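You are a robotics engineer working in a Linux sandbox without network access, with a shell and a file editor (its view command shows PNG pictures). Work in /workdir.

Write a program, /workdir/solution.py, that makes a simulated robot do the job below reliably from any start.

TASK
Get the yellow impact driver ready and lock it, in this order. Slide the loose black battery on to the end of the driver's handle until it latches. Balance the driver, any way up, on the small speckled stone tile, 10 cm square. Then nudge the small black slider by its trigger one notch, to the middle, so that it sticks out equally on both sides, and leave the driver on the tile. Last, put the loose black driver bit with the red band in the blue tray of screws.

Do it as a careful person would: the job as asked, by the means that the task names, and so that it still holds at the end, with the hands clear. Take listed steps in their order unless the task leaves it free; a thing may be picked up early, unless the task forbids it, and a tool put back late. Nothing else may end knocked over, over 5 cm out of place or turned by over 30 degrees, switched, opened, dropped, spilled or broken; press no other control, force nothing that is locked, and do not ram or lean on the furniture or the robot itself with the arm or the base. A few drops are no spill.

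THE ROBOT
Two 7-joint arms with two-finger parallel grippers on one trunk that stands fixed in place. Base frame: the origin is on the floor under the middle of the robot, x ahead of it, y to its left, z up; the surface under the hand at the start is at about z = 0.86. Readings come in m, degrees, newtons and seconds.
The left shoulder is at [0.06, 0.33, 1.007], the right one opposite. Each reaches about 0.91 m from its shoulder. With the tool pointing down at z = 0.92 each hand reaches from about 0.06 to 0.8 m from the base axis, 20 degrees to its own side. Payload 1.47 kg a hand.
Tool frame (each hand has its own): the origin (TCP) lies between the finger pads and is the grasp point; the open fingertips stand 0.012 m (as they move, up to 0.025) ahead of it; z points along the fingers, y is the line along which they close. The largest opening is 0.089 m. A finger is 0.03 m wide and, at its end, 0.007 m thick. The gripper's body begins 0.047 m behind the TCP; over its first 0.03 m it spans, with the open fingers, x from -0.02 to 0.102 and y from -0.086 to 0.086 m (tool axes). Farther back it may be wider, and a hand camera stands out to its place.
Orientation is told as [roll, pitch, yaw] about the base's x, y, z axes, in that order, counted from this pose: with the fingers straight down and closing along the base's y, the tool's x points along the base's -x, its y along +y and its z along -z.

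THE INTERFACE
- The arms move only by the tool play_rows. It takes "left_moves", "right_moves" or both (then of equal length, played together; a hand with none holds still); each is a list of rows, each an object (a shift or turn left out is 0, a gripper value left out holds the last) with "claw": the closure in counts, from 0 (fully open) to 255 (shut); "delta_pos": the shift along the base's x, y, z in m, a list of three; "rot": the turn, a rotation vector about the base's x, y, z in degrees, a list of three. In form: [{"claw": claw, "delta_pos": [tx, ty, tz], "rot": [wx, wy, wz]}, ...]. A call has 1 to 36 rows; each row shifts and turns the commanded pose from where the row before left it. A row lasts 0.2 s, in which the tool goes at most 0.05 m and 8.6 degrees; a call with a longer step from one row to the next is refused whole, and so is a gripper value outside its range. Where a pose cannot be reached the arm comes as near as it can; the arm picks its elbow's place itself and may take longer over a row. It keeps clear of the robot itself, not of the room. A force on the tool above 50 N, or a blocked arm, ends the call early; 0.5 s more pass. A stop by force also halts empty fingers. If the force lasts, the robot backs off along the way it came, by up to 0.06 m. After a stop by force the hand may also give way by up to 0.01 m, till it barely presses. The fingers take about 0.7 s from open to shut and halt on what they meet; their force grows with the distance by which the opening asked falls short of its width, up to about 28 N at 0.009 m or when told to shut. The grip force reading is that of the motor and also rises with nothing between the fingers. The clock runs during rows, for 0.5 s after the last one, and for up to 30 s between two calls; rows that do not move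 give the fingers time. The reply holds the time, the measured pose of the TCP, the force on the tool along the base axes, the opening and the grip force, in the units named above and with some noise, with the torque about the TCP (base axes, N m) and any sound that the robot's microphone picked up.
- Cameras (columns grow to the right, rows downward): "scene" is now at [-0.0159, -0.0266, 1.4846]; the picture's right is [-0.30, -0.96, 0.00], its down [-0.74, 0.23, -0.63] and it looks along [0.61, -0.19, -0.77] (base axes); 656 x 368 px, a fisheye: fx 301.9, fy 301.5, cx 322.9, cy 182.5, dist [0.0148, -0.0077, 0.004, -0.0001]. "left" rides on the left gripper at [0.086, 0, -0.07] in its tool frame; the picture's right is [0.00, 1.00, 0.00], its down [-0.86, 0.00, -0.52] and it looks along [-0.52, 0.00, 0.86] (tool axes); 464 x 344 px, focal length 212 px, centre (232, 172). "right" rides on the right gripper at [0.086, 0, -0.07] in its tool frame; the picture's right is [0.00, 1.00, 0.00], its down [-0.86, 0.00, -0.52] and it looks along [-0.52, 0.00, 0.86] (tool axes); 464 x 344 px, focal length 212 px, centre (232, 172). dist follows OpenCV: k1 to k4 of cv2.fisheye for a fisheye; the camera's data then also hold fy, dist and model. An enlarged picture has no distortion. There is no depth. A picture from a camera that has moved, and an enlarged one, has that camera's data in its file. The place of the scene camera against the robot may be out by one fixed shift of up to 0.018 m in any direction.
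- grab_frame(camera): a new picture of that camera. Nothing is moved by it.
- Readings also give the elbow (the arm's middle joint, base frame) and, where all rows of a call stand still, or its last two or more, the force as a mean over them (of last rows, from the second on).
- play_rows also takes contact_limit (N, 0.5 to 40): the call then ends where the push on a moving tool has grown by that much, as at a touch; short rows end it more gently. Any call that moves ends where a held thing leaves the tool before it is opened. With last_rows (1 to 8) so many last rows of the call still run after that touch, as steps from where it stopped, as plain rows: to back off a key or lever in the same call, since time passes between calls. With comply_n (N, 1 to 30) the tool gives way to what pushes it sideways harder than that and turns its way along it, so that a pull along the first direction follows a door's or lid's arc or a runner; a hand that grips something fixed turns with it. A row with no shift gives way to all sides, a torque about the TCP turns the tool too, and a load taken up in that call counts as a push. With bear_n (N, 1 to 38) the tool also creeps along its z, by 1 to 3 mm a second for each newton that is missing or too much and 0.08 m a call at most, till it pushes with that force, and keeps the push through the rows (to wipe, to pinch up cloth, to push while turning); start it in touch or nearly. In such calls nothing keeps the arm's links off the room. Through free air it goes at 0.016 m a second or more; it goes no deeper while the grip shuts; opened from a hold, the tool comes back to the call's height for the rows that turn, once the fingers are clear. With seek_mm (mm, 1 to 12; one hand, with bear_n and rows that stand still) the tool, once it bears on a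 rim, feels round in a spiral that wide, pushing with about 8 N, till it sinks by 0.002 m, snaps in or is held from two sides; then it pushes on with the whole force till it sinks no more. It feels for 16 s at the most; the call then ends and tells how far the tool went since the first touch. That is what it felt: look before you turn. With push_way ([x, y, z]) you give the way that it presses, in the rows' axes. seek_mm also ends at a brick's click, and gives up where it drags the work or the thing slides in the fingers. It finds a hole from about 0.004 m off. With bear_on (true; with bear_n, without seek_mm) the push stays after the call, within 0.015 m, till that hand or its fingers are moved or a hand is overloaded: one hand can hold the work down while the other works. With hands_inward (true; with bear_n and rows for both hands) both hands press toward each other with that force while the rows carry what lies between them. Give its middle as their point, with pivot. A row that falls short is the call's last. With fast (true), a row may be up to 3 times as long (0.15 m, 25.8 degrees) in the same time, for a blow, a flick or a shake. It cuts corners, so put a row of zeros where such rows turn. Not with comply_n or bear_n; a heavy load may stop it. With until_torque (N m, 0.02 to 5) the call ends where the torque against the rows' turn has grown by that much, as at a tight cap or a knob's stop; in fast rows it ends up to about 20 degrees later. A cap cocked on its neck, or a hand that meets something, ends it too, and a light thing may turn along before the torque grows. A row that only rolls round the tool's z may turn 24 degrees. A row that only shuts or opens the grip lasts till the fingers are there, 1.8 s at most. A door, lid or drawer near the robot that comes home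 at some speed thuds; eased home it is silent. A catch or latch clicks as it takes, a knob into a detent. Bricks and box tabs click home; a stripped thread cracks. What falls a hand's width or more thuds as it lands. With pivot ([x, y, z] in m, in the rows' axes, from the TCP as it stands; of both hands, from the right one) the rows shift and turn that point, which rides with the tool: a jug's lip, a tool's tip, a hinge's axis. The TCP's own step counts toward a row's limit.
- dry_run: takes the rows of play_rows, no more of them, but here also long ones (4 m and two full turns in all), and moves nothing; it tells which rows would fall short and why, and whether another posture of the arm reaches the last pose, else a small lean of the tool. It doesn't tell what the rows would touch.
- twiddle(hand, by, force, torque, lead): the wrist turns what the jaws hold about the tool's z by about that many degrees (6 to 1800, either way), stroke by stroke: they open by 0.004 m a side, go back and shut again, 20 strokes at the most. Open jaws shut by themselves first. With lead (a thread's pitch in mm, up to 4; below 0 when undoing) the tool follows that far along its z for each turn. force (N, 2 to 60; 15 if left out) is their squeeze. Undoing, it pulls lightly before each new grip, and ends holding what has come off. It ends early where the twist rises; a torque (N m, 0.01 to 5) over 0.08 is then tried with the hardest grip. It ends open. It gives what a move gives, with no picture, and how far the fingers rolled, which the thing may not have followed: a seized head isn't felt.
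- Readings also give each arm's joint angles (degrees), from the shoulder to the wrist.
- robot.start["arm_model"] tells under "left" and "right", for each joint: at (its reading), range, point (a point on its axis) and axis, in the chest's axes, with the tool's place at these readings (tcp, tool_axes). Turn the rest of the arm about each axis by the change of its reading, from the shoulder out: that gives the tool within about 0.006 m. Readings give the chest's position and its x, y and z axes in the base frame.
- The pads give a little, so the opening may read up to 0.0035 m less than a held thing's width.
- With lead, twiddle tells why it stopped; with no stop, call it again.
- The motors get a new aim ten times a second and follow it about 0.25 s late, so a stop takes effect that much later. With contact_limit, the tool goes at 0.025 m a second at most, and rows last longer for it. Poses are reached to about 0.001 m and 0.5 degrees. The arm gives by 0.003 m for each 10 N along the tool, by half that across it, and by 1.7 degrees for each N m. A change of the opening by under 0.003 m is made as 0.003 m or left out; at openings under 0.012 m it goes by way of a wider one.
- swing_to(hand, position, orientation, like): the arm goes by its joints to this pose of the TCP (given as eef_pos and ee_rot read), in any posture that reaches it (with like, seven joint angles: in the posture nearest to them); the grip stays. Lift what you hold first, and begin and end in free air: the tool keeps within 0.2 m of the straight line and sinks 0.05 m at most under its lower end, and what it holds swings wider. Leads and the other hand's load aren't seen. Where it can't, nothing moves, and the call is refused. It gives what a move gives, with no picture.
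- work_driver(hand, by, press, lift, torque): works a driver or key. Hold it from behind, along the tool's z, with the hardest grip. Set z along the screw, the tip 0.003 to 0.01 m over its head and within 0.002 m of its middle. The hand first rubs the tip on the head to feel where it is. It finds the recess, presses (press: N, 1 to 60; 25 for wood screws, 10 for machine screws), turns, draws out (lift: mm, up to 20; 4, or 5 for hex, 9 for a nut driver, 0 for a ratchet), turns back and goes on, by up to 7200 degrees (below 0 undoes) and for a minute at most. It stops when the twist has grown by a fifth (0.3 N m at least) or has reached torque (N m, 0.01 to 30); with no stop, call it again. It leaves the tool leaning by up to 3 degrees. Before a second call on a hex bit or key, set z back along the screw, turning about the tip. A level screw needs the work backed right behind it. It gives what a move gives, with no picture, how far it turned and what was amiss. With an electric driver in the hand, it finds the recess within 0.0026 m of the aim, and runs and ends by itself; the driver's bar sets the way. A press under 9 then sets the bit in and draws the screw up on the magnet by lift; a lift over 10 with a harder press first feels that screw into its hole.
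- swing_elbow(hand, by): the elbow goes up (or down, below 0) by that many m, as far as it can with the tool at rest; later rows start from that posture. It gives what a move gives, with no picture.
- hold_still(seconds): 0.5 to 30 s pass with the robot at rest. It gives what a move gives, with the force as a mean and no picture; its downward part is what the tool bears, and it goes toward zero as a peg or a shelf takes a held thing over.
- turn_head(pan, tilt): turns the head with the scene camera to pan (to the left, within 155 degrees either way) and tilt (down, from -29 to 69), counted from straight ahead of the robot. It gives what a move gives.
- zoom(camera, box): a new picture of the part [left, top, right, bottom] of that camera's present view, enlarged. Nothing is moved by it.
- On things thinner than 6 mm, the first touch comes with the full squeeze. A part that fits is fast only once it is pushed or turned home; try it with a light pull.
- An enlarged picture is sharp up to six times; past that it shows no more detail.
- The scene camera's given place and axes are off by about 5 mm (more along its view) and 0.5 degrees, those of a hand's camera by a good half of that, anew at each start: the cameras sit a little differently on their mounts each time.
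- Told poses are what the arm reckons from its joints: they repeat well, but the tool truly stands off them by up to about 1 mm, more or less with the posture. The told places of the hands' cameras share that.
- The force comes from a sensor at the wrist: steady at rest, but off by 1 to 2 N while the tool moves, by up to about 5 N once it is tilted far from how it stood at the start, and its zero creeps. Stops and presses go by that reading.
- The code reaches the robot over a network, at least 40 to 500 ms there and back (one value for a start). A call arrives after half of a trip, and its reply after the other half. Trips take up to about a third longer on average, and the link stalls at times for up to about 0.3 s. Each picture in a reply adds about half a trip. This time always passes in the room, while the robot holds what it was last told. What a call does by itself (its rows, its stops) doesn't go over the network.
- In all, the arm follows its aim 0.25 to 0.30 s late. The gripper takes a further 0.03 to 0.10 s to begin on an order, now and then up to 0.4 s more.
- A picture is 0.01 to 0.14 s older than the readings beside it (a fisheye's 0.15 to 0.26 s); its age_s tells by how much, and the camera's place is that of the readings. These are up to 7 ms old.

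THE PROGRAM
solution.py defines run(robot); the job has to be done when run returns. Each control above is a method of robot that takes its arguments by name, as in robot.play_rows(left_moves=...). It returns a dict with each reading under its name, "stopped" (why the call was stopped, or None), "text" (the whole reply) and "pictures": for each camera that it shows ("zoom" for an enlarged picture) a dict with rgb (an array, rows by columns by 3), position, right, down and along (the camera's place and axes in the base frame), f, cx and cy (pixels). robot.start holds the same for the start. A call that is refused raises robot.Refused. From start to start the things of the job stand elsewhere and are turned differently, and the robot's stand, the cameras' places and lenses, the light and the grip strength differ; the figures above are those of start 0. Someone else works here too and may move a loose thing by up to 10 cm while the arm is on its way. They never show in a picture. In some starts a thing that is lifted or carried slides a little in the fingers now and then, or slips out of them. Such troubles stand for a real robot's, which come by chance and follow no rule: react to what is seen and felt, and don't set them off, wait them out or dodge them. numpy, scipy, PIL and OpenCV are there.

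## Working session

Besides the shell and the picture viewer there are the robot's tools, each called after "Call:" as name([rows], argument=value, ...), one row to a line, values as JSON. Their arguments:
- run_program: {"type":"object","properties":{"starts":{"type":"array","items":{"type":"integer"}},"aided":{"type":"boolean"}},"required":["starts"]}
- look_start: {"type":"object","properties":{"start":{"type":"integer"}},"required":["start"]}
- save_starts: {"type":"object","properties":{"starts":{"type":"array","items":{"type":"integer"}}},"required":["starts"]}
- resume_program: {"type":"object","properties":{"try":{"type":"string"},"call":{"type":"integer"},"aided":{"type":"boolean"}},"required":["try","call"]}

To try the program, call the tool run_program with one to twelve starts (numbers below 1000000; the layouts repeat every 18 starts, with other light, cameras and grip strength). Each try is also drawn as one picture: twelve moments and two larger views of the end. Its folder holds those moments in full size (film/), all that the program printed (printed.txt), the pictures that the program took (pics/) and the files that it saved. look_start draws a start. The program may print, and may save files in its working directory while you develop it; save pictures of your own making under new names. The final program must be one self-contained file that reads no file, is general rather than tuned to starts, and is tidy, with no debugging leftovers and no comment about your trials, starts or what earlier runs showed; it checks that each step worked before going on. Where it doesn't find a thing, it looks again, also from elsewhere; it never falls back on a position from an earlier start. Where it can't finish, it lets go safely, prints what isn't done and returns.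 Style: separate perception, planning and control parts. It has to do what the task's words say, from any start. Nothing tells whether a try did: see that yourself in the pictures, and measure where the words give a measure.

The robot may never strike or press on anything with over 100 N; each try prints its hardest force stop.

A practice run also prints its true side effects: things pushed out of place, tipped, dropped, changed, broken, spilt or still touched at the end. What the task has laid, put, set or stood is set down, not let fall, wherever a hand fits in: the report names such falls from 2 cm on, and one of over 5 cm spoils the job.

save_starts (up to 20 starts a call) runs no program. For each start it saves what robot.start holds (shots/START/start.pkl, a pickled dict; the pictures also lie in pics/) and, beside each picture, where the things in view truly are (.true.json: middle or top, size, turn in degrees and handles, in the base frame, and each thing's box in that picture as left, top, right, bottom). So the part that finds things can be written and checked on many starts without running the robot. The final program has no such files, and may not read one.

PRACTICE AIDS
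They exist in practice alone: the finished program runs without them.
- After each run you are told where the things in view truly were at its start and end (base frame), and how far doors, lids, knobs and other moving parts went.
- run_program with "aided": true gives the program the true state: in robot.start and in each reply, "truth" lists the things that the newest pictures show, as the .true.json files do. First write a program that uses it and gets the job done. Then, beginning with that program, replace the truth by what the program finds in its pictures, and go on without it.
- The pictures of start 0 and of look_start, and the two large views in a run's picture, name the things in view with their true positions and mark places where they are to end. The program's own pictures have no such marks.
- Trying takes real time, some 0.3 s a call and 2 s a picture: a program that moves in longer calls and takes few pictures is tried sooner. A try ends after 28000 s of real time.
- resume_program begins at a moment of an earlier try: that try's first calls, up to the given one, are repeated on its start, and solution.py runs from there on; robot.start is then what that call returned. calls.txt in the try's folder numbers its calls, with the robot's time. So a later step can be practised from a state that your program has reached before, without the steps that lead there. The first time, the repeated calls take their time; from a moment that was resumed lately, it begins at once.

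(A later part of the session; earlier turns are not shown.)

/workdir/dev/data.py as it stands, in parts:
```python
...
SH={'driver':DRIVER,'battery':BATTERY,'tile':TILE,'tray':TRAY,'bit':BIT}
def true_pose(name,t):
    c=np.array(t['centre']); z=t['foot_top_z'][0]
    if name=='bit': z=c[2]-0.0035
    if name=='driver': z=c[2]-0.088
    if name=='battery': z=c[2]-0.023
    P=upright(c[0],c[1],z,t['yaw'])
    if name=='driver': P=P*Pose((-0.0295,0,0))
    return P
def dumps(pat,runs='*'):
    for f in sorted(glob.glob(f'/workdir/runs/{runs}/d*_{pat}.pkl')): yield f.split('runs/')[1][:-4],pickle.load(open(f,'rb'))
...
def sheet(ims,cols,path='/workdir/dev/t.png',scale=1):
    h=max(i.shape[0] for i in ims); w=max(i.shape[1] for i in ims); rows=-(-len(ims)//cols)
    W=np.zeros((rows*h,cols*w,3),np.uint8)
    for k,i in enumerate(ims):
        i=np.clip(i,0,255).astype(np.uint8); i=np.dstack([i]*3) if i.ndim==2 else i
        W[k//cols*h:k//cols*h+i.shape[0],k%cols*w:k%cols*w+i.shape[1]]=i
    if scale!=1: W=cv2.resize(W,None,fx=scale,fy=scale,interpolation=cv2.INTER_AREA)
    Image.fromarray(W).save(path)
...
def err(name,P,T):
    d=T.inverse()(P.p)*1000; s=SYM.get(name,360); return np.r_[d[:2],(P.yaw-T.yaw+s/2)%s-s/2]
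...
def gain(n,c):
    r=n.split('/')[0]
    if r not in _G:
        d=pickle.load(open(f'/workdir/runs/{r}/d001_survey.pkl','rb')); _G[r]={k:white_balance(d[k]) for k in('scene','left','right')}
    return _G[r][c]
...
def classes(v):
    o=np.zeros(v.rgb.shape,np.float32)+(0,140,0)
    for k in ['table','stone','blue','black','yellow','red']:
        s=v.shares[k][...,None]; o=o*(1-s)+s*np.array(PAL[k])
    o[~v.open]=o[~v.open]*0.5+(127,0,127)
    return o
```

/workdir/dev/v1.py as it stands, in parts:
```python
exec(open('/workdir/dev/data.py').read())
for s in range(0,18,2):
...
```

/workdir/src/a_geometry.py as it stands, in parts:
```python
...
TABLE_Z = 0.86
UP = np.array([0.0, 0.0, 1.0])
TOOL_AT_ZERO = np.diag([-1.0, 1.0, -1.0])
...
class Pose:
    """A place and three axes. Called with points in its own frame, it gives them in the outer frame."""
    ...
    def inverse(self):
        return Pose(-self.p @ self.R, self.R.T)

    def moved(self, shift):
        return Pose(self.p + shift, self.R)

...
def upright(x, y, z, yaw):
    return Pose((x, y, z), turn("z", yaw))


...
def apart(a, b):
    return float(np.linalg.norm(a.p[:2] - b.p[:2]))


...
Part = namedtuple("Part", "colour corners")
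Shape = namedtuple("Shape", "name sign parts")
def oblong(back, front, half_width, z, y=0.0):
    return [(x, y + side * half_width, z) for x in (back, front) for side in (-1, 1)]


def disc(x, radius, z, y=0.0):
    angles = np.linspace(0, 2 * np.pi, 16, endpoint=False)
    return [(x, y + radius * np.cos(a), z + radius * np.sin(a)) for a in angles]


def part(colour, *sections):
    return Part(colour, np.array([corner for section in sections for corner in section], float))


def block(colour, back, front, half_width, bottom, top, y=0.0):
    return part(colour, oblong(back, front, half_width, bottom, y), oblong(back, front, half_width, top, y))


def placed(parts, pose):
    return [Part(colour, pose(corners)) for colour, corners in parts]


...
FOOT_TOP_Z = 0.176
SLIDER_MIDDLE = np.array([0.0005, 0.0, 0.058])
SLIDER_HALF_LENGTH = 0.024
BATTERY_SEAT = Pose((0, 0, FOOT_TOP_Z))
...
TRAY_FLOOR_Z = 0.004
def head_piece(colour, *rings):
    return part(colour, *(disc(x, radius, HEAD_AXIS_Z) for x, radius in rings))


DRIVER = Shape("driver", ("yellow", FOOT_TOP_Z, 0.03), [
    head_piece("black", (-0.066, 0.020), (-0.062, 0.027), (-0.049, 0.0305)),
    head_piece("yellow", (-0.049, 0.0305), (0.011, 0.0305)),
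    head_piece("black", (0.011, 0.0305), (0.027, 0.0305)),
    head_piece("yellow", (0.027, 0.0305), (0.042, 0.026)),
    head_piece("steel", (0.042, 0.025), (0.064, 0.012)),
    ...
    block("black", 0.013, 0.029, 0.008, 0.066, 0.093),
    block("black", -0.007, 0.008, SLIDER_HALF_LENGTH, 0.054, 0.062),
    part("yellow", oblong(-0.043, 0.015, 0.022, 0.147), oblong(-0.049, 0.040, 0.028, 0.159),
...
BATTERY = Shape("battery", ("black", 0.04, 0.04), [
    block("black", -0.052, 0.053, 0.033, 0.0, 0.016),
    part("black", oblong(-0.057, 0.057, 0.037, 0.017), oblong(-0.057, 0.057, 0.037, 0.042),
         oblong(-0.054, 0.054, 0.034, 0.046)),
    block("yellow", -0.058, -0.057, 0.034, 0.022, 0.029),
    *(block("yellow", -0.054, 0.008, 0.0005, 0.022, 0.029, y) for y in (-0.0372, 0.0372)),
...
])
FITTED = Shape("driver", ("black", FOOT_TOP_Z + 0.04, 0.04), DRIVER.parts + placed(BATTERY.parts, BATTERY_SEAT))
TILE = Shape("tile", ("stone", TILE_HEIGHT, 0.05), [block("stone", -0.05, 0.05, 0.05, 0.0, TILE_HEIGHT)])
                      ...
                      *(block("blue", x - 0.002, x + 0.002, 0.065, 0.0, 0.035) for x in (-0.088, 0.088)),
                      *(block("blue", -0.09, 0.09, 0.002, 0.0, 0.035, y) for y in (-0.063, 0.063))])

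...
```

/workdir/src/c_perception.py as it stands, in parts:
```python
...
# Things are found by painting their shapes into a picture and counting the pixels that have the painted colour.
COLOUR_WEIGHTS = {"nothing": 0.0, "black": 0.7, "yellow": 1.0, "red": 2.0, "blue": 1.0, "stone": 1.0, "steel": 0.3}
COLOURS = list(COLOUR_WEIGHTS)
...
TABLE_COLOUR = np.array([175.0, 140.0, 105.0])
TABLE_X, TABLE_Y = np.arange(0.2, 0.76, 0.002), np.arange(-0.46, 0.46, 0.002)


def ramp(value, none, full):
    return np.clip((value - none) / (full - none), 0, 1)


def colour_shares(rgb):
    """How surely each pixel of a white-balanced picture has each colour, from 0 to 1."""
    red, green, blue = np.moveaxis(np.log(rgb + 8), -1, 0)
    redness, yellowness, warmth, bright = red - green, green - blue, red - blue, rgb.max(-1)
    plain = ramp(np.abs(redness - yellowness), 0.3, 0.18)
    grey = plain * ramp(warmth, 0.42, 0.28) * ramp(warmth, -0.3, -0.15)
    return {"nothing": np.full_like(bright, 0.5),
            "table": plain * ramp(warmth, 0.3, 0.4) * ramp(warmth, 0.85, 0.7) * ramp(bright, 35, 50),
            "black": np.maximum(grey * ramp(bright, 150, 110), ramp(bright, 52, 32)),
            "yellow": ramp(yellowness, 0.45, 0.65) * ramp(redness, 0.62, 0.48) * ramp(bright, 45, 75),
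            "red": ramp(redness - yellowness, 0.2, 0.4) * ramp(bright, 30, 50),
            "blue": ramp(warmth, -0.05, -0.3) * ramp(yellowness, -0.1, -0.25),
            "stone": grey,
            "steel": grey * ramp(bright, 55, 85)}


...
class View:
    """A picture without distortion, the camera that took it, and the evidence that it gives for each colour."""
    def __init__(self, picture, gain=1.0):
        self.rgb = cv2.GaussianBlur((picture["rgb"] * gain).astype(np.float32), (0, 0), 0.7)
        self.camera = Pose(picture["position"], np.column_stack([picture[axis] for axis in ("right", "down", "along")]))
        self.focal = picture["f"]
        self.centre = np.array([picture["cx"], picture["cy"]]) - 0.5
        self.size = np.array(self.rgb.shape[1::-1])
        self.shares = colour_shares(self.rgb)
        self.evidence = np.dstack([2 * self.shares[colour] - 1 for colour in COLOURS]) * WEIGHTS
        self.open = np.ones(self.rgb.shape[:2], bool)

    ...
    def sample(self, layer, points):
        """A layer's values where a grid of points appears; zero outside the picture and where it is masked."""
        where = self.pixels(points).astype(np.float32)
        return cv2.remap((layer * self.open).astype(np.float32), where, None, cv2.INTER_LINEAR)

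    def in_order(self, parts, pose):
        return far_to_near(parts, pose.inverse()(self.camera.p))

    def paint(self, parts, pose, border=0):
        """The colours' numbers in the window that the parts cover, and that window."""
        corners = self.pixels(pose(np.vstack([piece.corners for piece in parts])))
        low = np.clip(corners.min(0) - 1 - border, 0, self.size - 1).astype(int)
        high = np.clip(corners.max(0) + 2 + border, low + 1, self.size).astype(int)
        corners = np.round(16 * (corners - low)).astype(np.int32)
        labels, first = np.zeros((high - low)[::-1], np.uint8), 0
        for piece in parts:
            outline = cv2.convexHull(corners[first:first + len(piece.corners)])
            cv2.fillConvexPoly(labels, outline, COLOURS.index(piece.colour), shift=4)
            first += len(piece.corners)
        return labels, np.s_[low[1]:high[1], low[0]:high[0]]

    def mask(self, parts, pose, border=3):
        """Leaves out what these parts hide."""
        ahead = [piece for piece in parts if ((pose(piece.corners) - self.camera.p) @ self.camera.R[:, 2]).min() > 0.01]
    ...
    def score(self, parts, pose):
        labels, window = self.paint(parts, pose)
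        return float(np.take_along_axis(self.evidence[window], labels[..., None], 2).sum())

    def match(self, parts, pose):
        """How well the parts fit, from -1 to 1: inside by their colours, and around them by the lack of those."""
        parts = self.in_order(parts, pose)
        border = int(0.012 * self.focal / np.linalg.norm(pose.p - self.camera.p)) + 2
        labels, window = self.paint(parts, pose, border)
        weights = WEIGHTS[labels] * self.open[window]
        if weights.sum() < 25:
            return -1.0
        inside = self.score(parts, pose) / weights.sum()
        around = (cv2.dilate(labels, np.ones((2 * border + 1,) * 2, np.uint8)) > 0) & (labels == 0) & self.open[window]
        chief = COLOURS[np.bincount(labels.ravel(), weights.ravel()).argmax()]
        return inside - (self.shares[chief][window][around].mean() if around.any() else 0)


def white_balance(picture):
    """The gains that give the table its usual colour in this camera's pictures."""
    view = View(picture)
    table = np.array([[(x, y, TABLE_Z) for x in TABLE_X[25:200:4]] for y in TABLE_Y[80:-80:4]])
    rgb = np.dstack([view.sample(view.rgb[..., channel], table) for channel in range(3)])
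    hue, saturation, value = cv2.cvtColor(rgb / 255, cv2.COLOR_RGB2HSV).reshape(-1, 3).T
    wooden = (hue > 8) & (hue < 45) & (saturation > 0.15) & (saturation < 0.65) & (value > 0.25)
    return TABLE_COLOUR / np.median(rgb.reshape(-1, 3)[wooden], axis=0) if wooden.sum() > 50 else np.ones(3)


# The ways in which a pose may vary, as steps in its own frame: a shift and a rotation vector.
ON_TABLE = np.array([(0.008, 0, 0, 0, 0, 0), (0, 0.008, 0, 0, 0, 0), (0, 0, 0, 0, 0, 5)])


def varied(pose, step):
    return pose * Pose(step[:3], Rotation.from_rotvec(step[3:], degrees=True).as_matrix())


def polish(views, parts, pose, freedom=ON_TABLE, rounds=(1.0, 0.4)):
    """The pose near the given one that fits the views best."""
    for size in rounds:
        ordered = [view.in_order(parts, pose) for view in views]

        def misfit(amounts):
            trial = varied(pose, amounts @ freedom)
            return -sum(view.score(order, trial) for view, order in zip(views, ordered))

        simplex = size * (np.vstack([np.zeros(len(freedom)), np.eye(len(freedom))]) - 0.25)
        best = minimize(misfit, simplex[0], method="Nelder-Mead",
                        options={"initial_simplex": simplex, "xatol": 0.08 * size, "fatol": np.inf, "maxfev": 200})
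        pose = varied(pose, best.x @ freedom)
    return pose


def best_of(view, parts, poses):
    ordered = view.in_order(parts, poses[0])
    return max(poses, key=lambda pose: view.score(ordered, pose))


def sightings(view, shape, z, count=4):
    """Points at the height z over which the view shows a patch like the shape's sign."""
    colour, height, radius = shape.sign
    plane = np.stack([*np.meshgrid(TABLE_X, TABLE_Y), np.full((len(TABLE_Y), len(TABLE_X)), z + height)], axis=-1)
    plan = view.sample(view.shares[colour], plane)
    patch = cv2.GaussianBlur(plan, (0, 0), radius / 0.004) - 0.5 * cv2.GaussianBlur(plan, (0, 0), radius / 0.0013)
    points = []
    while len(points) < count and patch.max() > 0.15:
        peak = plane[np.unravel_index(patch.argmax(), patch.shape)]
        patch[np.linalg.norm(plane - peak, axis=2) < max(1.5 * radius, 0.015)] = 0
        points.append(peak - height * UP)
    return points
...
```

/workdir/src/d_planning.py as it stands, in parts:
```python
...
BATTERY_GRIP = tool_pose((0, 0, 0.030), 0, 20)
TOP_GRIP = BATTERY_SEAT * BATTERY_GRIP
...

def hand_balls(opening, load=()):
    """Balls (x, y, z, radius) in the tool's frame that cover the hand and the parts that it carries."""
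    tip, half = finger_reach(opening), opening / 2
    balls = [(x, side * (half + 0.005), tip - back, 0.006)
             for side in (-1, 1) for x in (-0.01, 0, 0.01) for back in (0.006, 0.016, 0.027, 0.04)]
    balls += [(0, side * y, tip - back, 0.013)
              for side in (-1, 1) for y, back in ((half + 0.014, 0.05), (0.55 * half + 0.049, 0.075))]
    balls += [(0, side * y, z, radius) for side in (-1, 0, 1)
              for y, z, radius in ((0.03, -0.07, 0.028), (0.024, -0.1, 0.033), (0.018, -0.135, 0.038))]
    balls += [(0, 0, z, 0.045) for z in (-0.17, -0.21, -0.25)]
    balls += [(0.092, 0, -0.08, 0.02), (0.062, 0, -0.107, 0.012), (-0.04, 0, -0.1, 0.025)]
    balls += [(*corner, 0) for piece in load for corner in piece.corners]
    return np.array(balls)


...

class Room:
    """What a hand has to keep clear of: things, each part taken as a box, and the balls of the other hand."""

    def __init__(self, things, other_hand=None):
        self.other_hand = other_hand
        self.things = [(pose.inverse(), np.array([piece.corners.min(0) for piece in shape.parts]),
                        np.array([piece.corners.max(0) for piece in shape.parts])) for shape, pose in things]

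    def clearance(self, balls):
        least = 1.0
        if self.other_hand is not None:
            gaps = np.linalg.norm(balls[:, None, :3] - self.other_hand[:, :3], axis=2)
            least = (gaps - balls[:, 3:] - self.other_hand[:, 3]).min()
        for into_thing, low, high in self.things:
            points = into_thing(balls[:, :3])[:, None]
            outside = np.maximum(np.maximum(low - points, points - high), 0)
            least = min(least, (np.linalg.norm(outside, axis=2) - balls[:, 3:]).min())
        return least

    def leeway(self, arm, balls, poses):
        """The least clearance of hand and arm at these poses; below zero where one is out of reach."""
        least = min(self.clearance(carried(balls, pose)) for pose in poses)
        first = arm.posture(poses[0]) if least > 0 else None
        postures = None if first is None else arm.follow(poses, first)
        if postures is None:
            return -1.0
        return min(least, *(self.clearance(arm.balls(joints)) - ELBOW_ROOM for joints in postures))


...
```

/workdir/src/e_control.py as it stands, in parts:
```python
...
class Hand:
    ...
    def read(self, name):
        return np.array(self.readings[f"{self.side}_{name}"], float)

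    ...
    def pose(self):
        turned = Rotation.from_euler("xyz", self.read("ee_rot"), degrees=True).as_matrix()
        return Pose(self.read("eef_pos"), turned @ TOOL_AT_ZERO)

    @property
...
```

View /workdir/dev/t.png

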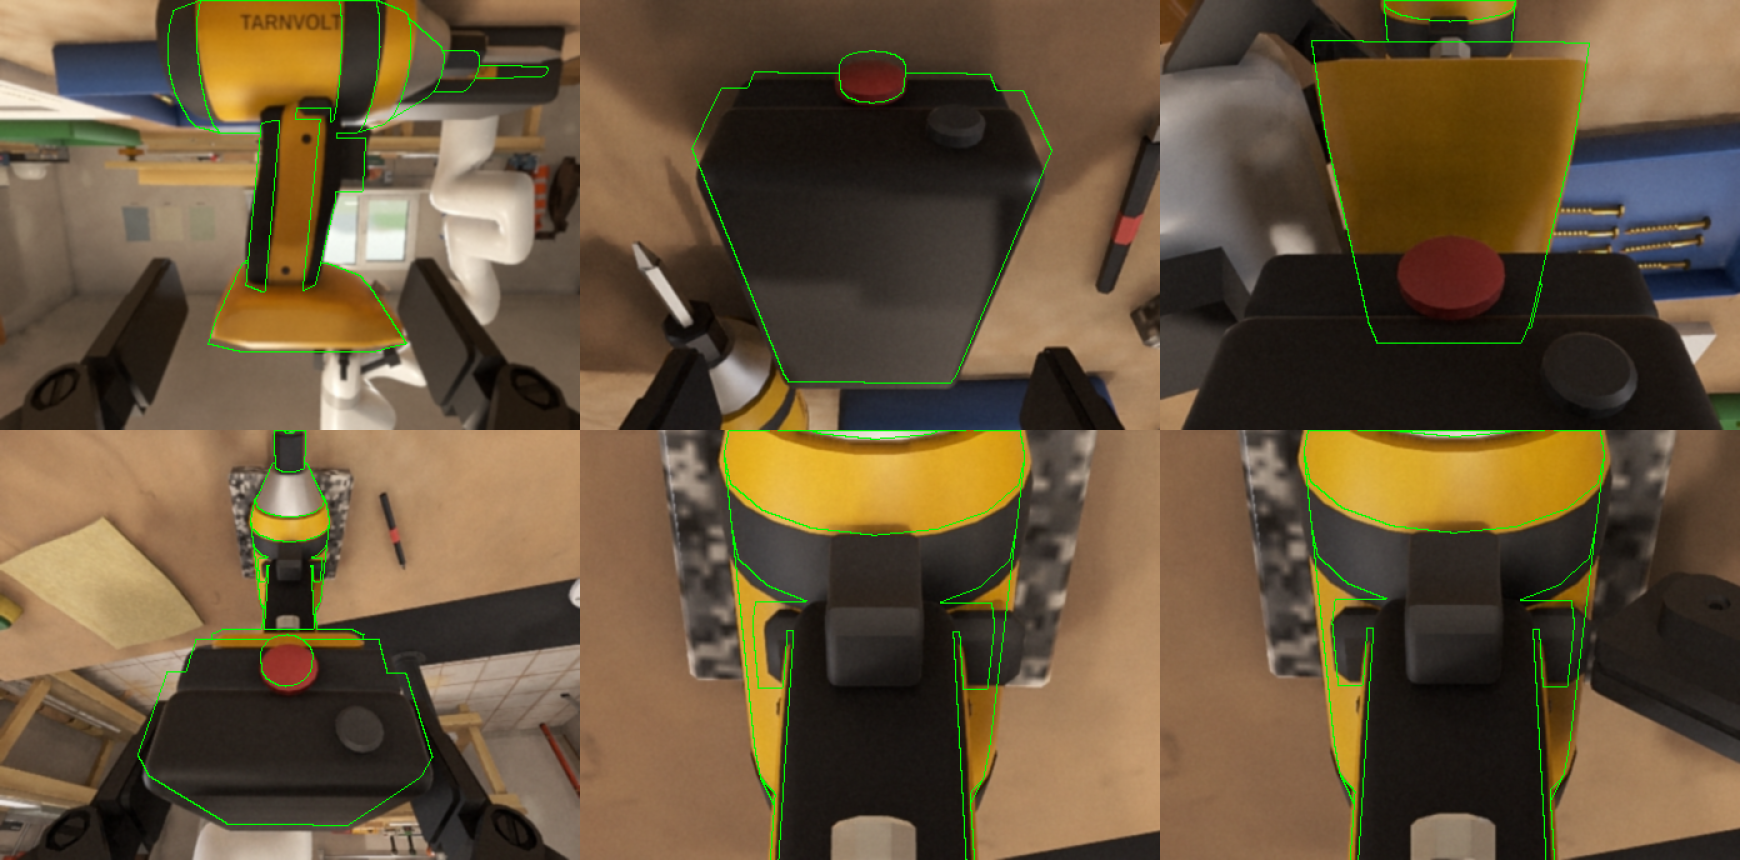

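```bash
cd /workdir; python - <<'E'
s=open('/workdir/src/a_geometry.py').read()
s=s.replace('''def disc(x,''','''def rounded(back, front, half_width, z, corner):
    return oblong(back + corner, front - corner, half_width, z) + oblong(back, front, half_width - corner, z)


def disc(x,''')
open('/workdir/src/a_geometry.py','w').write(s)
s=open('/workdir/src/c_perception.py').read()
s=s.replace('''ramp(redness - yellowness, 0.2, 0.4) * ramp(bright, 30, 50)''','''ramp(redness - np.maximum(yellowness, 0), 0.2, 0.4) * ramp(bright, 30, 50)''')
s=s.replace('''ramp(warmth, -0.05, -0.3) * ramp(yellowness, -0.1, -0.25)''','''ramp(warmth, 0.0, -0.2) * ramp(redness - yellowness, -0.03, 0.07)''')
s=s.replace('''    return {"nothing": np.full''','''    dark_line = ramp(bright / (cv2.morphologyEx(bright, cv2.MORPH_CLOSE, np.ones((9, 9))) + 1), 0.75, 0.55)
    return {"nothing": np.full''')
s=s.replace('''np.maximum(grey * ramp(bright, 150, 110), ramp(bright, 52, 32))''','''np.maximum.reduce([grey * ramp(bright, 150, 110), ramp(bright, 52, 32), plain * dark_line])''')
open('/workdir/src/c_perception.py','w').write(s)
E
cat > dev/t_shape.py <<'E'
exec(open('/workdir/dev/data.py').read())
P0=dict(bf=0.054,bb=-0.057,bw=0.037,bc=0.005,ins=0.004,zt=0.040,tf=0.05,tb=-0.052,tw=0.032,tz=0.016,rx=0.057,rz=0.012,rr=0.0085,
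        ff=0.047,fz=0.171,fw=0.029,fb=-0.053,f2=0.040,f3=0.015,f4=-0.043,f5=-0.049,hr=0.0305,x1=0.011,x2=0.027,x3=0.042,x0=-0.049,r3=0.026)
def build(q):
    B=[part('black',rounded(q['tb'],q['tf'],q['tw'],0,0.003),rounded(q['tb'],q['tf'],q['tw'],q['tz'],0.003)),
       part('black',*(rounded(q['bb']+i,q['bf']-i,q['bw']-i,z,q['bc']) for i,z in((0.001,q['tz']),(0,q['zt']),(q['ins'],0.046)))),
       *BATTERY.parts[2:5],part('red',disc(q['tf'],q['rr'],q['rz']),disc(q['rx'],q['rr'],q['rz']))]
    D=list(DRIVER.parts)
    D[11+1]=part("yellow", oblong(q['f4'], q['f3'], 0.022, 0.147), oblong(q['f5'], q['f2'], 0.028, 0.159),oblong(q['fb'], q['ff'], q['fw'], q['fz']), oblong(-0.035, 0.033, q['fw'], FOOT_TOP_Z))
    r=q['hr']
    D[:4]=[head_piece("black", (-0.066, 0.020), (-0.062, 0.027), (q['x0'], r)),head_piece("yellow", (q['x0'], r), (q['x1'], r)),head_piece("black", (q['x1'], r), (q['x2'], r)),head_piece("yellow", (q['x2'], r), (q['x3'], q['r3']))]
    D[4]=head_piece("steel", (q['x3'], 0.025), (0.064, 0.012))
    return B,D
def half(p):
    q=dict(p); q['rgb']=cv2.resize(p['rgb'],None,fx=1,fy=1); return q
V=[]
for n,d in dumps('*','01[89]*'):
    t=d['tag']; T=d['truth']
    if 'z' not in d or t in('look_tile_left','look_bit_left','look_bit_right'): continue
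    c='right' if 'right' in t else 'left'
    if t=='slider' and (d['hidden'] or not n.split('/')[1]>'d009'): continue
    if T['driver']['tilt']>0 or n.startswith('019_start16/d00') and n[-9:-5]>'d006' or n.endswith('d010_foot'): continue
    v=View(d['z'],gain(n,c)); it=[]
    if 'battery' in t: it=[('B',true_pose('battery',T['battery']))]
    elif t=='foot':
        tool=Pose(*d['tool']); Pd=true_pose('driver',T['driver']); it=[('D',Pd)]
        v.mask(BATTERY.parts,tool*BATTERY_GRIP.inverse(),8)
    elif t=='slider' or d['nparts']>len(DRIVER.parts): it=[('F' if t!='slider' else 'D',true_pose('driver',T['driver']))]
    else: it=[('D',true_pose('driver',T['driver']))]
    V.append((n.split('/')[0]+c,v,it[0],v.camera))
print(len(V)); keys=sorted({x[0] for x in V}); cam={k:np.zeros(3) for k in keys}
def sc(sh,items):
    B,D=sh; F=None; tot=0
    for key,v,(k,P),C in items:
        v.camera=C*Pose(cam[key])
        parts=B if k=='B' else D if k=='D' else D+placed(B,BATTERY_SEAT)
        o=ORD.get(id(v))
        if o is None: oo=v.in_order(parts,P); o=ORD[id(v)]=[[id(x) for x in parts].index(id(y)) for y in oo]
        tot+=v.score([parts[i] for i in o],P)*(np.linalg.norm(P((0,0,0.1 if k!='B' else 0.03))-C.p)/v.focal*1000)**2
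    return tot
ORD={}; q=dict(P0)
for it in range(5):
    sh=build(q)
    for k in keys:
        items=[x for x in V if x[0]==k]
        r=minimize(lambda a:(cam.__setitem__(k,a*0.001),-sc(sh,items)+8*a@a)[1],cam[k]*1000,method='Nelder-Mead',options=dict(initial_simplex=cam[k]*1000+np.vstack([np.zeros(3),np.eye(3)])*1.5,xatol=0.1,fatol=1e9)); cam[k]=r.x*0.001
    for side in('left','right'):
        m=np.mean([cam[k] for k in keys if k.endswith(side)],0); print(side,'mean',(m*1000).round(1),end=' ')
        for k in keys:
            if k.endswith(side): cam[k]=cam[k]-0.7*m
    best=sc(build(q),V)
    for name in q:
        for st in (0.001,-0.001,0.0005,-0.0005) if it<3 else (0.0005,-0.0005):
            for _ in range(4):
                q2=dict(q); q2[name]+=st; s=sc(build(q2),V)
                if s>best+3: best,q=s,q2
                else: break
    print(round(best))
print({k:(round(P0[k]*1000,1),round(q[k]*1000,1)) for k in q})
print({k[4:]:(cam[k]*1000).round(1).tolist() for k in keys})
E
time python dev/t_shape.py
```

```text
65
left mean [-0.   1.   0.7] right mean [-1.3  2.3 -1. ] 634894
left mean [-0.1 -0.   0.5] right mean [-1.1  1.7  0.2] 639373
left mean [-0.1 -0.2  0.4] right mean [-1.1  1.8  0.2] 640685
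left mean [-0.1 -0.2  0.5] right mean [-1.1  1.7  0.3] 640897
left mean [-0.1 -0.3  0.6] right mean [-1.   1.8  0.3] 641244
{'bf': (54.0, 59.0), 'bb': (-57.0, -54.5), 'bw': (37.0, 37.0), 'bc': (5.0, 5.5), 'ins': (4.0, 2.5), 'zt': (40.0, 41.0), 'tf': (50.0, 52.0), 'tb': (-52.0, -52.0), 'tw': (32.0, 37.0), 'tz': (16.0, 20.0), 'rx': (57.0, 57.5), 'rz': (12.0, 9.5), 'rr': (8.5, 8.5), 'ff': (47.0, 47.5), 'fz': (171.0, 170.5), 'fw': (29.0, 28.0), 'fb': (-53.0, -53.0), 'f2': (40.0, 41.5), 'f3': (15.0, -3.0), 'f4': (-43.0, -36.5), 'f5': (-49.0, -49.0), 'hr': (30.5, 31.0), 'x1': (11.0, 11.0), 'x2': (27.0, 27.0), 'x3': (42.0, 42.0), 'x0': (-49.0, -48.0), 'r3': (26.0, 25.0)}
{'start10left': [1.5, 1.1, 4.5], 'start10right': [-1.4, -0.5, 5.3], 'start5left': [-1.5, 2.0, -4.0], 'start5right': [-0.6, 3.2, -3.1], 'start0left': [-0.5, 2.1, 1.1], 'start0right': [-0.5, -1.9, -3.3], 'start11left': [0.9, -1.2, 0.9], 'start11right': [2.3, 0.3, -2.4], 'start16left': [-0.4, -0.1, 2.7], 'start2left': [0.4, -1.4, -2.7], 'start2right': [-1.6, -0.9, -0.9], 'start4left': [-0.6, -2.7, 2.5], 'start4right': [-0.3, 3.5, 2.9], 'start8left': [0.0, -0.5, -3.4], 'start8right': [0.0, 0.1, 2.1]}
real	0m36.500s
user	0m35.874s
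sys	0m0.748s
```

```bash
cd /workdir; python - <<'E'
s=open('/workdir/src/a_geometry.py').read()
a=s.index('    block("black", -0.007, 0.008, SLIDER'); b=s.index('FITTED = ')
s=s[:a]+'''    block("black", -0.0065, 0.0065, SLIDER_HALF_LENGTH, 0.054, 0.062),
    part("yellow", oblong(-0.040, 0.010, 0.022, 0.147), oblong(-0.049, 0.041, 0.028, 0.159),
         oblong(-0.053, 0.0475, 0.0285, 0.1705), oblong(-0.035, 0.033, 0.0285, FOOT_TOP_Z)),
    block("steel", -0.043, -0.021, 0.0005, 0.149, 0.171, y=-0.031),
])
BATTERY = Shape("battery", ("black", 0.04, 0.04), [
    part("black", *(rounded(-0.052, 0.052, 0.034, z, 0.003) for z in (0.0, 0.016))),
    part("black", *(rounded(inset - 0.056, 0.056 - inset, 0.037 - inset, z, 0.0055)
                    for inset, z in ((0.001, 0.016), (0.0, 0.041), (0.003, 0.046)))),
    block("yellow", -0.057, -0.056, 0.031, 0.022, 0.029),
    *(block("yellow", -0.05, 0.008, 0.0002, 0.022, 0.029, y) for y in (-0.0372, 0.0372)),
    part("red", disc(0.052, 0.0085, 0.01), disc(0.0575, 0.0085, 0.01)),
])
'''+s[b:]
p=open('/workdir/src/d_planning.py').read()
a=p.index('def hand_balls'); b=p.index('class Room')
s=s.rstrip('\n')+'\n\n\n'+p[a:b].rstrip('\n')+'''


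def hand_pose(readings, side):
    turned = Rotation.from_euler("xyz", readings[f"{side}_ee_rot"], degrees=True).as_matrix()
    return Pose(readings[f"{side}_eef_pos"], turned @ TOOL_AT_ZERO)


'''
open('/workdir/src/d_planning.py','w').write(p[:a]+p[b:])
open('/workdir/src/a_geometry.py','w').write(s)
e=open('/workdir/src/e_control.py').read()
e=e.replace('''        turned = Rotation.from_euler("xyz", self.read("ee_rot"), degrees=True).as_matrix()
        return Pose(self.read("eef_pos"), turned @ TOOL_AT_ZERO)
''','''        return hand_pose(self.readings, self.side)
''')
open('/workdir/src/e_control.py','w').write(e)

s=open('/workdir/src/c_perception.py').read()
s=s[:s.index('# The ways in which a pose may vary')]+'''# The ways in which a pose may vary, as steps in its own frame: a shift and a rotation vector.
ALONG, ACROSS, HEIGHT = 0.008 * np.eye(6)[:3]
ROLL, PITCH, YAW = np.diag([1, 1, 1, 2, 3, 5])[3:]
ON_TABLE = (ALONG, ACROSS, YAW)
GOOD_MATCH = 0.3


def total_score(views, parts, pose):
    """A function that rates poses near the given one."""
    ordered = [view.in_order(parts, pose) for view in views]
    return lambda trial: sum(view.score(order, trial) for view, order in zip(views, ordered))


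def polish(views, parts, pose, freedom=ON_TABLE, rounds=(1.0, 0.4)):
    """The pose near the given one that fits the views best."""
    def varied(amounts):
        step = amounts @ np.array(freedom)
        return pose * Pose(step[:3], Rotation.from_rotvec(step[3:], degrees=True).as_matrix())

    score, amounts = total_score(views, parts, pose), np.zeros(len(freedom))
    for size in rounds:
        simplex = amounts + size * (np.vstack([0 * amounts, np.eye(len(freedom))]) - 0.25)
        amounts = minimize(lambda trial: -score(varied(trial)), amounts, method="Nelder-Mead",
                           options={"initial_simplex": simplex, "xatol": 0.08 * size, "fatol": np.inf}).x
    return varied(amounts)


def sightings(view, shape, z, count=4):
    """Points at the height z over which the view shows a patch like the shape's sign."""
    colour, height, radius = shape.sign
    plane = table_plane(z + height)
    plan = view.sample(view.shares[colour], plane)
    patch = cv2.GaussianBlur(plan, (0, 0), radius / 0.004) - 0.5 * cv2.GaussianBlur(plan, (0, 0), radius / 0.0013)
    points = []
    while len(points) < count and patch.max() > 0.15:
        peak = plane[np.unravel_index(patch.argmax(), patch.shape)]
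        patch[np.linalg.norm(plane - peak, axis=2) < max(1.5 * radius, 0.015)] = 0
        points.append(peak - height * UP)
    return points


def search(view, shape, z):
    """The shape's best pose anywhere on the table, after how well it matches."""
    found = [(-1.0, None)]
    for point in sightings(view, shape, z):
        poses = [upright(*point, yaw) for yaw in range(0, 360, 15)]
        pose = max(poses, key=lambda pose: view.score(view.in_order(shape.parts, pose), pose))
        for start in (pose, pose * upright(0, 0, 0, 180)):
            pose = polish([view], shape.parts, start, rounds=(1.0,))
            found.append((view.match(shape.parts, pose), pose))
    return max(found, key=lambda item: item[0])


def refine(views, shape, guess):
    """The shape's best pose within a few centimetres of the guess, after how well it matches."""
    starts = [guess.moved((x, y, 0)) for x, y in product((0, -0.012, 0.012), repeat=2)]
    starts += [Pose(point, guess.R) for view in views for point in sightings(view, shape, guess.p[2], count=6)
               if np.linalg.norm(point - guess.p) < 0.04]
    pose = polish(views, shape.parts, max(starts, key=total_score(views, shape.parts, guess)))
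    return max(view.match(shape.parts, pose) for view in views), pose


def hand_parts(opening):
    corners = np.vstack([0.62 * np.array(list(product((-1, 1), repeat=3))), np.eye(3), -np.eye(3)])
    return [Part("black", ball[:3] + (ball[3] + 0.003) * corners) for ball in hand_balls(opening)]
'''
s=s.replace('''TABLE_X, TABLE_Y = np.arange(0.2, 0.76, 0.002), np.arange(-0.46, 0.46, 0.002)

''','''

def table_plane(z):
    """A grid of points, 2 mm apart, over the part of the table that is within reach."""
    return np.stack(np.meshgrid(np.arange(0.18, 0.76, 0.002), np.arange(-0.46, 0.46, 0.002), z), axis=-1)[:, :, 0]

''').replace('''np.array([[(x, y, TABLE_Z) for x in TABLE_X[25:200:4]] for y in TABLE_Y[80:-80:4]])''','table_plane(TABLE_Z)[80:-80:4, 35:210:4]')
open('/workdir/src/c_perception.py','w').write(s)
E
cat >> dev/data.py <<'E'
def mview(n,d,c,key=None):
    v=View(d[key or c],gain(n,c))
    if 'readings' in d:
        for s in('left','right'): v.mask(hand_parts(d['readings'][s+'_width']),hand_pose(d['readings'],s),1)
    return v
E
cat > dev/t_find.py <<'E'
exec(open('/workdir/dev/data.py').read())
ims=[]
for n,d in dumps('survey','019*'):
    if 'd001' not in n: continue
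    for c in ('scene','left','right'):
        v=mview(n,d,c); out=[]; t=time.process_time()
        if 'start8' in n: ims.append(classes(v)[100:444] if c=='scene' else classes(v))
        for k,sh in SH.items():
            m,P=search(v,sh,TABLE_Z); T=true_pose(k,d['truth'][k])
            out.append('%s %.2f %s'%(k[:4],m,None if P is None else np.r_[(P.p-T.p)[:2]*1000,err(k,P,T)[2]].round().astype(int).tolist()))
            if m>GOOD_MATCH: v.mask(sh.parts,P,1)
        print(n[4:11],c[0],' '.join(out).replace(', ',','),'%.0fs'%(time.process_time()-t))
for n,d in dumps('*','019_start8'):
    if n.split('/')[1][:4] in('d003','d005','d016'): ims.append(classes(mview(n,d,'right' if 'right' in n else 'left','p' if 'p' in d else 'z')))
sheet(ims,3,scale=0.8)
E
python dev/t_find.py
```

```text
start0/ s driv 0.67 [-14,14,0] batt 0.76 [-12,10,-1] tile 0.77 [-7,9,0] tray 0.43 [-9,10,0] bit 0.27 [-13,6,1] 1s
start0/ l driv 0.10 [2,4,157] batt 0.73 [-3,-3,1] tile 0.92 [-2,-2,1] tray 0.42 [15,-3,0] bit 0.08 [-3,-1,-2] 1s
start0/ r driv 0.72 [1,-1,-1] batt 0.76 [0,1,0] tile 0.84 [420,-34,-22] tray 0.55 [25,-3,1] bit -1.00 None 1s
start11 s driv 0.60 [-15,10,1] batt 0.74 [-8,8,0] tile 0.76 [-6,6,-2] tray 0.53 [-5,5,0] bit 0.34 [-8,2,-1] 1s
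start11 l driv -0.58 [146,509,-90] batt 0.76 [-1,1,0] tile 0.93 [0,2,0] tray 0.60 [5,2,0] bit 0.39 [1,1,1] 1s
start11 r driv 0.66 [-4,-2,0] batt 0.78 [-3,-2,0] tile 0.79 [308,-95,33] tray 0.59 [4,-4,0] bit 0.44 [-1,-3,0] 1s
start16 s driv 0.69 [-7,-7,0] batt 0.77 [-2,-12,-2] tile 0.74 [0,-13,4] tray 0.48 [0,-12,1] bit 0.45 [-2,-12,-2] 1s
start16 l driv -0.14 [-47,97,-75] batt 0.75 [0,3,-1] tile 0.90 [3,4,1] tray 0.49 [11,5,-1] bit 0.31 [2,6,0] 1s
start16 r driv 0.51 [-3,1,-1] batt 0.80 [-3,2,0] tile 0.83 [0,6,-1] tray 0.50 [4,-3,1] bit 0.37 [-2,2,-1] 1s
start2/ s driv 0.72 [-4,12,1] batt 0.77 [-1,9,-1] tile 0.79 [-1,7,2] tray 0.51 [-2,12,1] bit 0.48 [-5,2,1] 1s
start2/ l driv 0.81 [4,3,0] batt 0.78 [3,1,0] tile 0.95 [4,1,0] tray 0.52 [7,1,0] bit 0.36 [4,-1,1] 1s
start2/ r driv 0.81 [2,-1,-1] batt 0.70 [0,3,-1] tile 0.43 [440,19,5] tray 0.76 [4,-3,1] bit -1.00 None 1s
start4/ s driv 0.76 [2,3,0] batt 0.81 [3,-1,-2] tile 0.79 [3,0,-1] tray 0.56 [8,1,1] bit 0.43 [1,0,-1] 1s
start4/ l driv 0.78 [4,-4,1] batt 0.83 [2,-4,1] tile 0.95 [3,-1,0] tray 0.59 [10,-2,1] bit 0.29 [1,-3,1] 1s
start4/ r driv 0.82 [-5,4,-1] batt 0.79 [-8,6,0] tile 0.44 [367,-47,15] tray 0.65 [-6,3,-6] bit 0.18 [-8,6,-1] 1s
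start8/ s driv 0.76 [-9,10,0] batt 0.78 [-5,5,-2] tile 0.76 [-2,7,1] tray 0.49 [-4,7,0] bit 0.31 [-10,8,-1] 1s
start8/ l driv 0.81 [-1,0,0] batt 0.79 [0,-1,0] tile 0.89 [3,-1,0] tray 0.49 [12,-2,3] bit 0.19 [-1,-2,1] 1s
start8/ r driv 0.86 [-2,0,-1] batt 0.69 [-4,3,-1] tile 0.80 [0,2,2] tray 0.58 [3,-1,-1] bit 0.40 [-4,-1,0] 1s
```

View /workdir/dev/t.png

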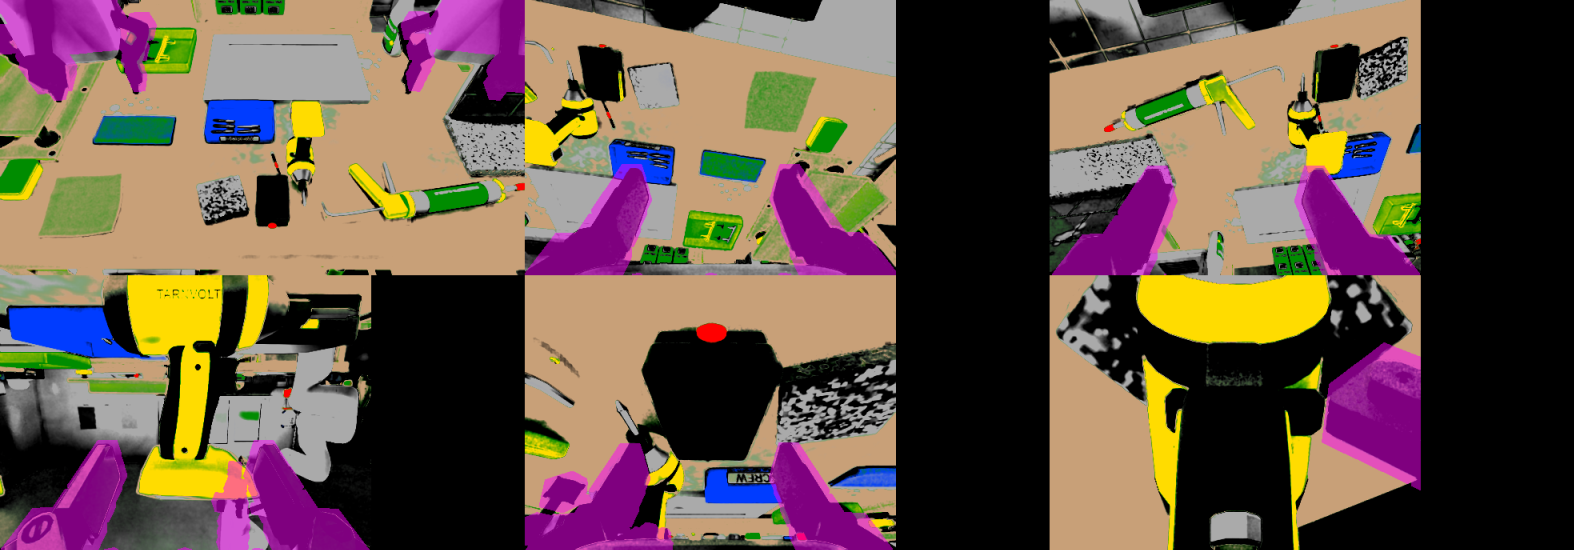

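```bash
cd /workdir; python - <<'E'
s=open('/workdir/src/a_geometry.py').read()
s=s.replace('''for y in (-0.063, 0.063))])''','''for y in (-0.063, 0.063)),
                      *(block("any", -0.048, 0.048, 0.0, 0.003, 0.032, y) for y in (-0.0655, 0.0655)),
                      block("any", -0.065, 0.065, 0.04, TRAY_FLOOR_Z, 0.006)])''')
s=s.replace('''    block("black", -0.0065, 0.0065, SLIDER_HALF_LENGTH, 0.054, 0.062),
''','''    *slider_ends(0.0, "any", 0.004),
''')
s=s.replace('''DRIVER = Shape(''','''def slider_ends(offset, colour="black", play=0.0):
    """The slider's two ends, on the driver's right and left, when it stands that far to the left of the middle."""
    x, _, z = SLIDER_MIDDLE
    return [part(colour, *([(x + dx, y, z + dz) for dx, dz in product((-half, half), (-0.003, 0.003))]
                           for y, half in ((side * 0.018, 0.0065), (end - side * 0.002, 0.0065), (end, 0.005))))
            for side in (-1, 1) for end in [offset + side * (SLIDER_HALF_LENGTH + play)]]


DRIVER = Shape(''')
open('/workdir/src/a_geometry.py','w').write(s)
s=open('/workdir/src/c_perception.py').read()
s=s.replace('''COLOUR_WEIGHTS = {"nothing": 0.0, "black"''','''COLOUR_WEIGHTS = {"nothing": 0, "any": 0, "black"''').replace('"yellow": 1.0, "red": 2.0, "blue": 1.0, "stone": 1.0','"yellow": 1, "red": 2, "blue": 1, "stone": 1')
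s=s.replace('''    return {"nothing": np.full_like(bright, 0.5),
            "table"''','''    return {"table"''')
s=s.replace("np.dstack([2 * self.shares[colour] - 1 for colour in COLOURS])","np.dstack([2 * self.shares.get(colour, 0 * self.rgb[..., 0]) - 1 for colour in COLOURS])")
s=s.replace('''        return inside - (self.shares[chief][window][around].mean() if around.any() else 0)
''','''        fit = inside - (self.shares[chief][window][around].mean() if around.any() else 0)
        return fit - max(0.0, 1 - 2.5 * self.share_in_sight(parts, pose))

    def share_in_sight(self, parts, pose):
        points = np.vstack([np.vstack([piece.corners, piece.corners.mean(0)]) for piece in parts])
        return self.sample(self.open, pose(points)[None]).mean()
''')
open('/workdir/src/c_perception.py','w').write(s)
E
cat > dev/t_look.py <<'E'
exec(open('/workdir/dev/data.py').read())
rng=np.random.default_rng(0); R={}
for n,d in dumps('look_*','01[89]*'):
    k=n.split('_')[-2]; c=n.split('_')[-1]
    if k not in d['truth']: continue
    T=true_pose(k,d['truth'][k]); G=Pose(*d['guess']); sh=FITTED if d['nparts']==18 or d['nparts']>14 else SH[k]
    if apart(T,G)>0.03: print('moved',n,refine([mview(n,d,c,'p')],sh,G)[0]); continue
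    v=mview(n,d,c,'p'); tag=k+c+('F' if sh is FITTED else '')
    if k=='tile':
        if 'readings' not in d: continue
        v.mask(FITTED.parts,hand_pose(d['readings'],'left')*TOP_GRIP.inverse())
    if k=='driver' and c=='right' and v.camera.p[2]>1.15: tag+='top'
    es=[]
    for i in range(3):
        g=T*upright(*rng.uniform(-0.018,0.018,2),0,rng.uniform(-6,6)); t=time.process_time()
        m,P=refine([v],sh,g); es.append(np.r_[err(k,P,T),m,time.process_time()-t])
    es=np.array(es); R.setdefault(tag,[]).append(es[0])
    if np.ptp(es[:,:3],axis=0).max()>1.5: print(n,'spread',es[:,:4].round(1).tolist())
np.set_printoptions(suppress=True,linewidth=200)
for k,e in R.items():
    e=np.array(e); print(k,len(e),'mean',e.mean(0).round(2),'sd',e.std(0).round(2),'max',np.abs(e[:,:3]).max(0).round(1),'minmatch',e[:,3].min().round(2))
E
python dev/t_look.py
```

```text
018_start10/d004_look_driver_right spread [[1.7, -3.4, -3.7, 0.6], [2.3, -2.5, -2.0, 0.6], [1.8, -1.8, -3.1, 0.6]]
018_start5/d002_look_driver_right spread [[1.0, -11.6, -1.7, 0.7], [1.5, -11.6, -0.2, 0.7], [0.9, -11.0, -2.3, 0.7]]
019_start0/d002_look_driver_right spread [[1.2, -6.6, -1.1, 0.8], [1.5, -4.9, -0.9, 0.7], [1.2, -6.2, -1.6, 0.8]]
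019_start11/d005_look_driver_right spread [[-1.7, -6.6, -0.2, 0.7], [-2.1, -6.0, -1.9, 0.7], [-1.7, -6.4, 0.1, 0.7]]
019_start11/d006_look_driver_right spread [[-2.2, -3.5, -1.9, 0.7], [-2.1, -3.5, -2.1, 0.7], [-2.6, -3.1, -3.4, 0.7]]
019_start16/d002_look_driver_right spread [[2.0, -10.3, -2.2, 0.7], [2.0, -9.5, -2.2, 0.7], [3.0, -10.0, 0.6, 0.7]]
019_start2/d002_look_driver_right spread [[2.9, -3.5, 1.0, 0.8], [2.8, -3.6, 1.2, 0.8], [2.0, -3.7, -3.0, 0.8]]
019_start4/d002_look_driver_right spread [[-0.5, -3.4, -4.6, 0.6], [0.5, -0.6, -0.8, 0.6], [-0.1, -2.4, -3.4, 0.6]]
019_start8/d002_look_driver_right spread [[0.7, -1.1, -0.5, 0.7], [1.0, -2.8, 0.3, 0.7], [0.6, -1.2, -0.9, 0.7]]
driverrighttop 2 mean [-1.13  1.1  -0.2   0.91  0.05] sd [0.94 1.64 0.39 0.03 0.  ] max [2.1 2.7 0.6] minmatch 0.88
driverright 15 mean [ 0.78 -4.05 -1.27  0.73  0.07] sd [1.45 3.8  1.45 0.06 0.01] max [ 2.9 11.6  4.6] minmatch 0.64
batteryleft 14 mean [ 1.01  0.01 -0.5   0.84  0.05] sd [2.45 0.79 0.63 0.04 0.  ] max [5.8 2.  1.6] minmatch 0.74
driverleftF 7 mean [-1.15  0.3  -0.35  0.45  0.08] sd [2.24 0.82 0.39 0.09 0.01] max [4.3 1.3 0.8] minmatch 0.37
bitleft 5 mean [0.47 0.31 0.07 0.66 0.02] sd [0.86 0.16 0.4  0.02 0.  ] max [1.6 0.6 0.7] minmatch 0.64
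tileleft 4 mean [-1.21 -0.12 -0.03  0.81  0.04] sd [0.73 2.76 0.54 0.08 0.  ] max [2.1 4.8 0.9] minmatch 0.71
bitright 4 mean [ 4.73 -1.01 -0.16  0.74  0.02] sd [2.7  0.26 0.61 0.03 0.  ] max [8.1 1.4 1. ] minmatch 0.7
```

```bash
cd /workdir; python - <<'E'
s=open('/workdir/src/c_perception.py').read()
s=s.replace('''        corners = np.round(16 * (corners - low)).astype(np.int32)
        labels, first = np.zeros((high - low)[::-1], np.uint8), 0
        for piece in parts:
            outline = cv2.convexHull(corners[first:first + len(piece.corners)])
            cv2.fillConvexPoly(labels, outline, COLOURS.index(piece.colour), shift=4)
            first += len(piece.corners)
''','''        labels, first = np.zeros((high - low)[::-1], np.uint8), 0
        for piece in parts:
            points = corners[first:first + len(piece.corners)] - low
            # OpenCV also fills the pixels that an outline merely crosses, so the outline is drawn in a little.
            points -= np.clip(points - points.mean(0), -0.4, 0.4)
            outline = cv2.convexHull(np.round(16 * points).astype(np.int32))
            cv2.fillConvexPoly(labels, outline, COLOURS.index(piece.colour), shift=4)
            first += len(piece.corners)
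''')
open('/workdir/src/c_perception.py','w').write(s)
s=open('/workdir/dev/t_look.py').read()
s=s.replace("    if np.ptp(","""    for i in range(3):
        a=rng.uniform(0,7); g=T*upright(*(rng.uniform(0.05,0.1)*np.array([np.cos(a),np.sin(a)])),0,rng.uniform(-30,30)); m,P=refine([v],sh,g)
        if apart(P,T)>0.012 or abs(err(k,P,T)[2])>6: F.setdefault(tag,[]).append(round(float(m),2))
    if 0 and np.ptp(""").replace("R={}","R={};F={}")
s+="for k in F: print('false',k,sorted(F[k])[-5:])\n"
open('/workdir/dev/t_look.py','w').write(s)
E
python dev/t_look.py; python dev/t_find.py | grep ' s '
```

```text
driverrighttop 2 mean [-1.41  1.11 -0.15  0.9   0.06] sd [1.31 1.6  0.45 0.04 0.01] max [2.7 2.7 0.6] minmatch 0.85
driverright 15 mean [ 0.88 -2.81 -0.88  0.73  0.09] sd [1.68 3.4  1.8  0.06 0.01] max [2.9 9.3 3.9] minmatch 0.63
batteryleft 14 mean [ 1.22 -0.11 -0.42  0.84  0.05] sd [2.42 0.81 0.66 0.04 0.  ] max [6.  2.  1.9] minmatch 0.75
driverleftF 7 mean [-0.92  0.3  -0.22  0.45  0.1 ] sd [2.13 0.85 0.57 0.09 0.  ] max [3.7 1.5 1.1] minmatch 0.37
bitleft 5 mean [-0.09  0.46  0.25  0.76  0.02] sd [0.77 0.21 0.5  0.06 0.  ] max [1.4 0.8 0.9] minmatch 0.67
tileleft 4 mean [-0.91  0.01 -0.16  0.81  0.04] sd [0.6  2.74 0.65 0.05 0.  ] max [1.8 4.7 1. ] minmatch 0.76
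bitright 4 mean [ 4.08 -1.01  0.23  0.79  0.02] sd [2.96 0.37 0.76 0.03 0.  ] max [7.6 1.6 1.3] minmatch 0.75
false driverright [0.66, 0.67, 0.67, 0.7, 0.72]
false batteryleft [0.17, 0.21, 0.23, 0.24, 0.24]
false driverleftF [-0.32, -0.32, -0.14, -0.08, 0.03]
false bitleft [-0.52, -0.21, -0.03, 0.09, 0.24]
false driverrighttop [-0.59]
false tileleft [-1.0, -1.0, -0.39, -0.39, 0.19]
false bitright [-0.46, -0.22, -0.1, 0.1, 0.15]
start0/ s driv 0.70 [-13,14,0] batt 0.80 [-13,11,-1] tile 0.81 [-7,10,0] tray 0.70 [-18,13,0] bit 0.49 [-10,7,0] 1s
start11 s driv 0.65 [-17,10,2] batt 0.79 [-8,7,0] tile 0.80 [-7,5,-1] tray 0.55 [-16,0,0] bit 0.45 [-6,4,1] 1s
start16 s driv 0.69 [-6,-7,0] batt 0.81 [-3,-11,-3] tile 0.78 [0,-12,1] tray 0.74 [-9,-9,1] bit 0.58 [-2,-12,1] 1s
start2/ s driv 0.75 [-3,12,1] batt 0.82 [-2,8,0] tile 0.83 [-2,8,0] tray 0.51 [-10,10,2] bit 0.51 [-4,3,0] 1s
start4/ s driv 0.78 [1,3,0] batt 0.85 [2,1,0] tile 0.83 [4,-1,0] tray -0.08 [31,16,83] bit 0.55 [2,0,-1] 1s
start8/ s driv 0.78 [-8,9,0] batt 0.83 [-5,7,-1] tile 0.80 [-1,7,0] tray 0.78 [-11,7,0] bit 0.40 [-8,8,-2] 1s
```

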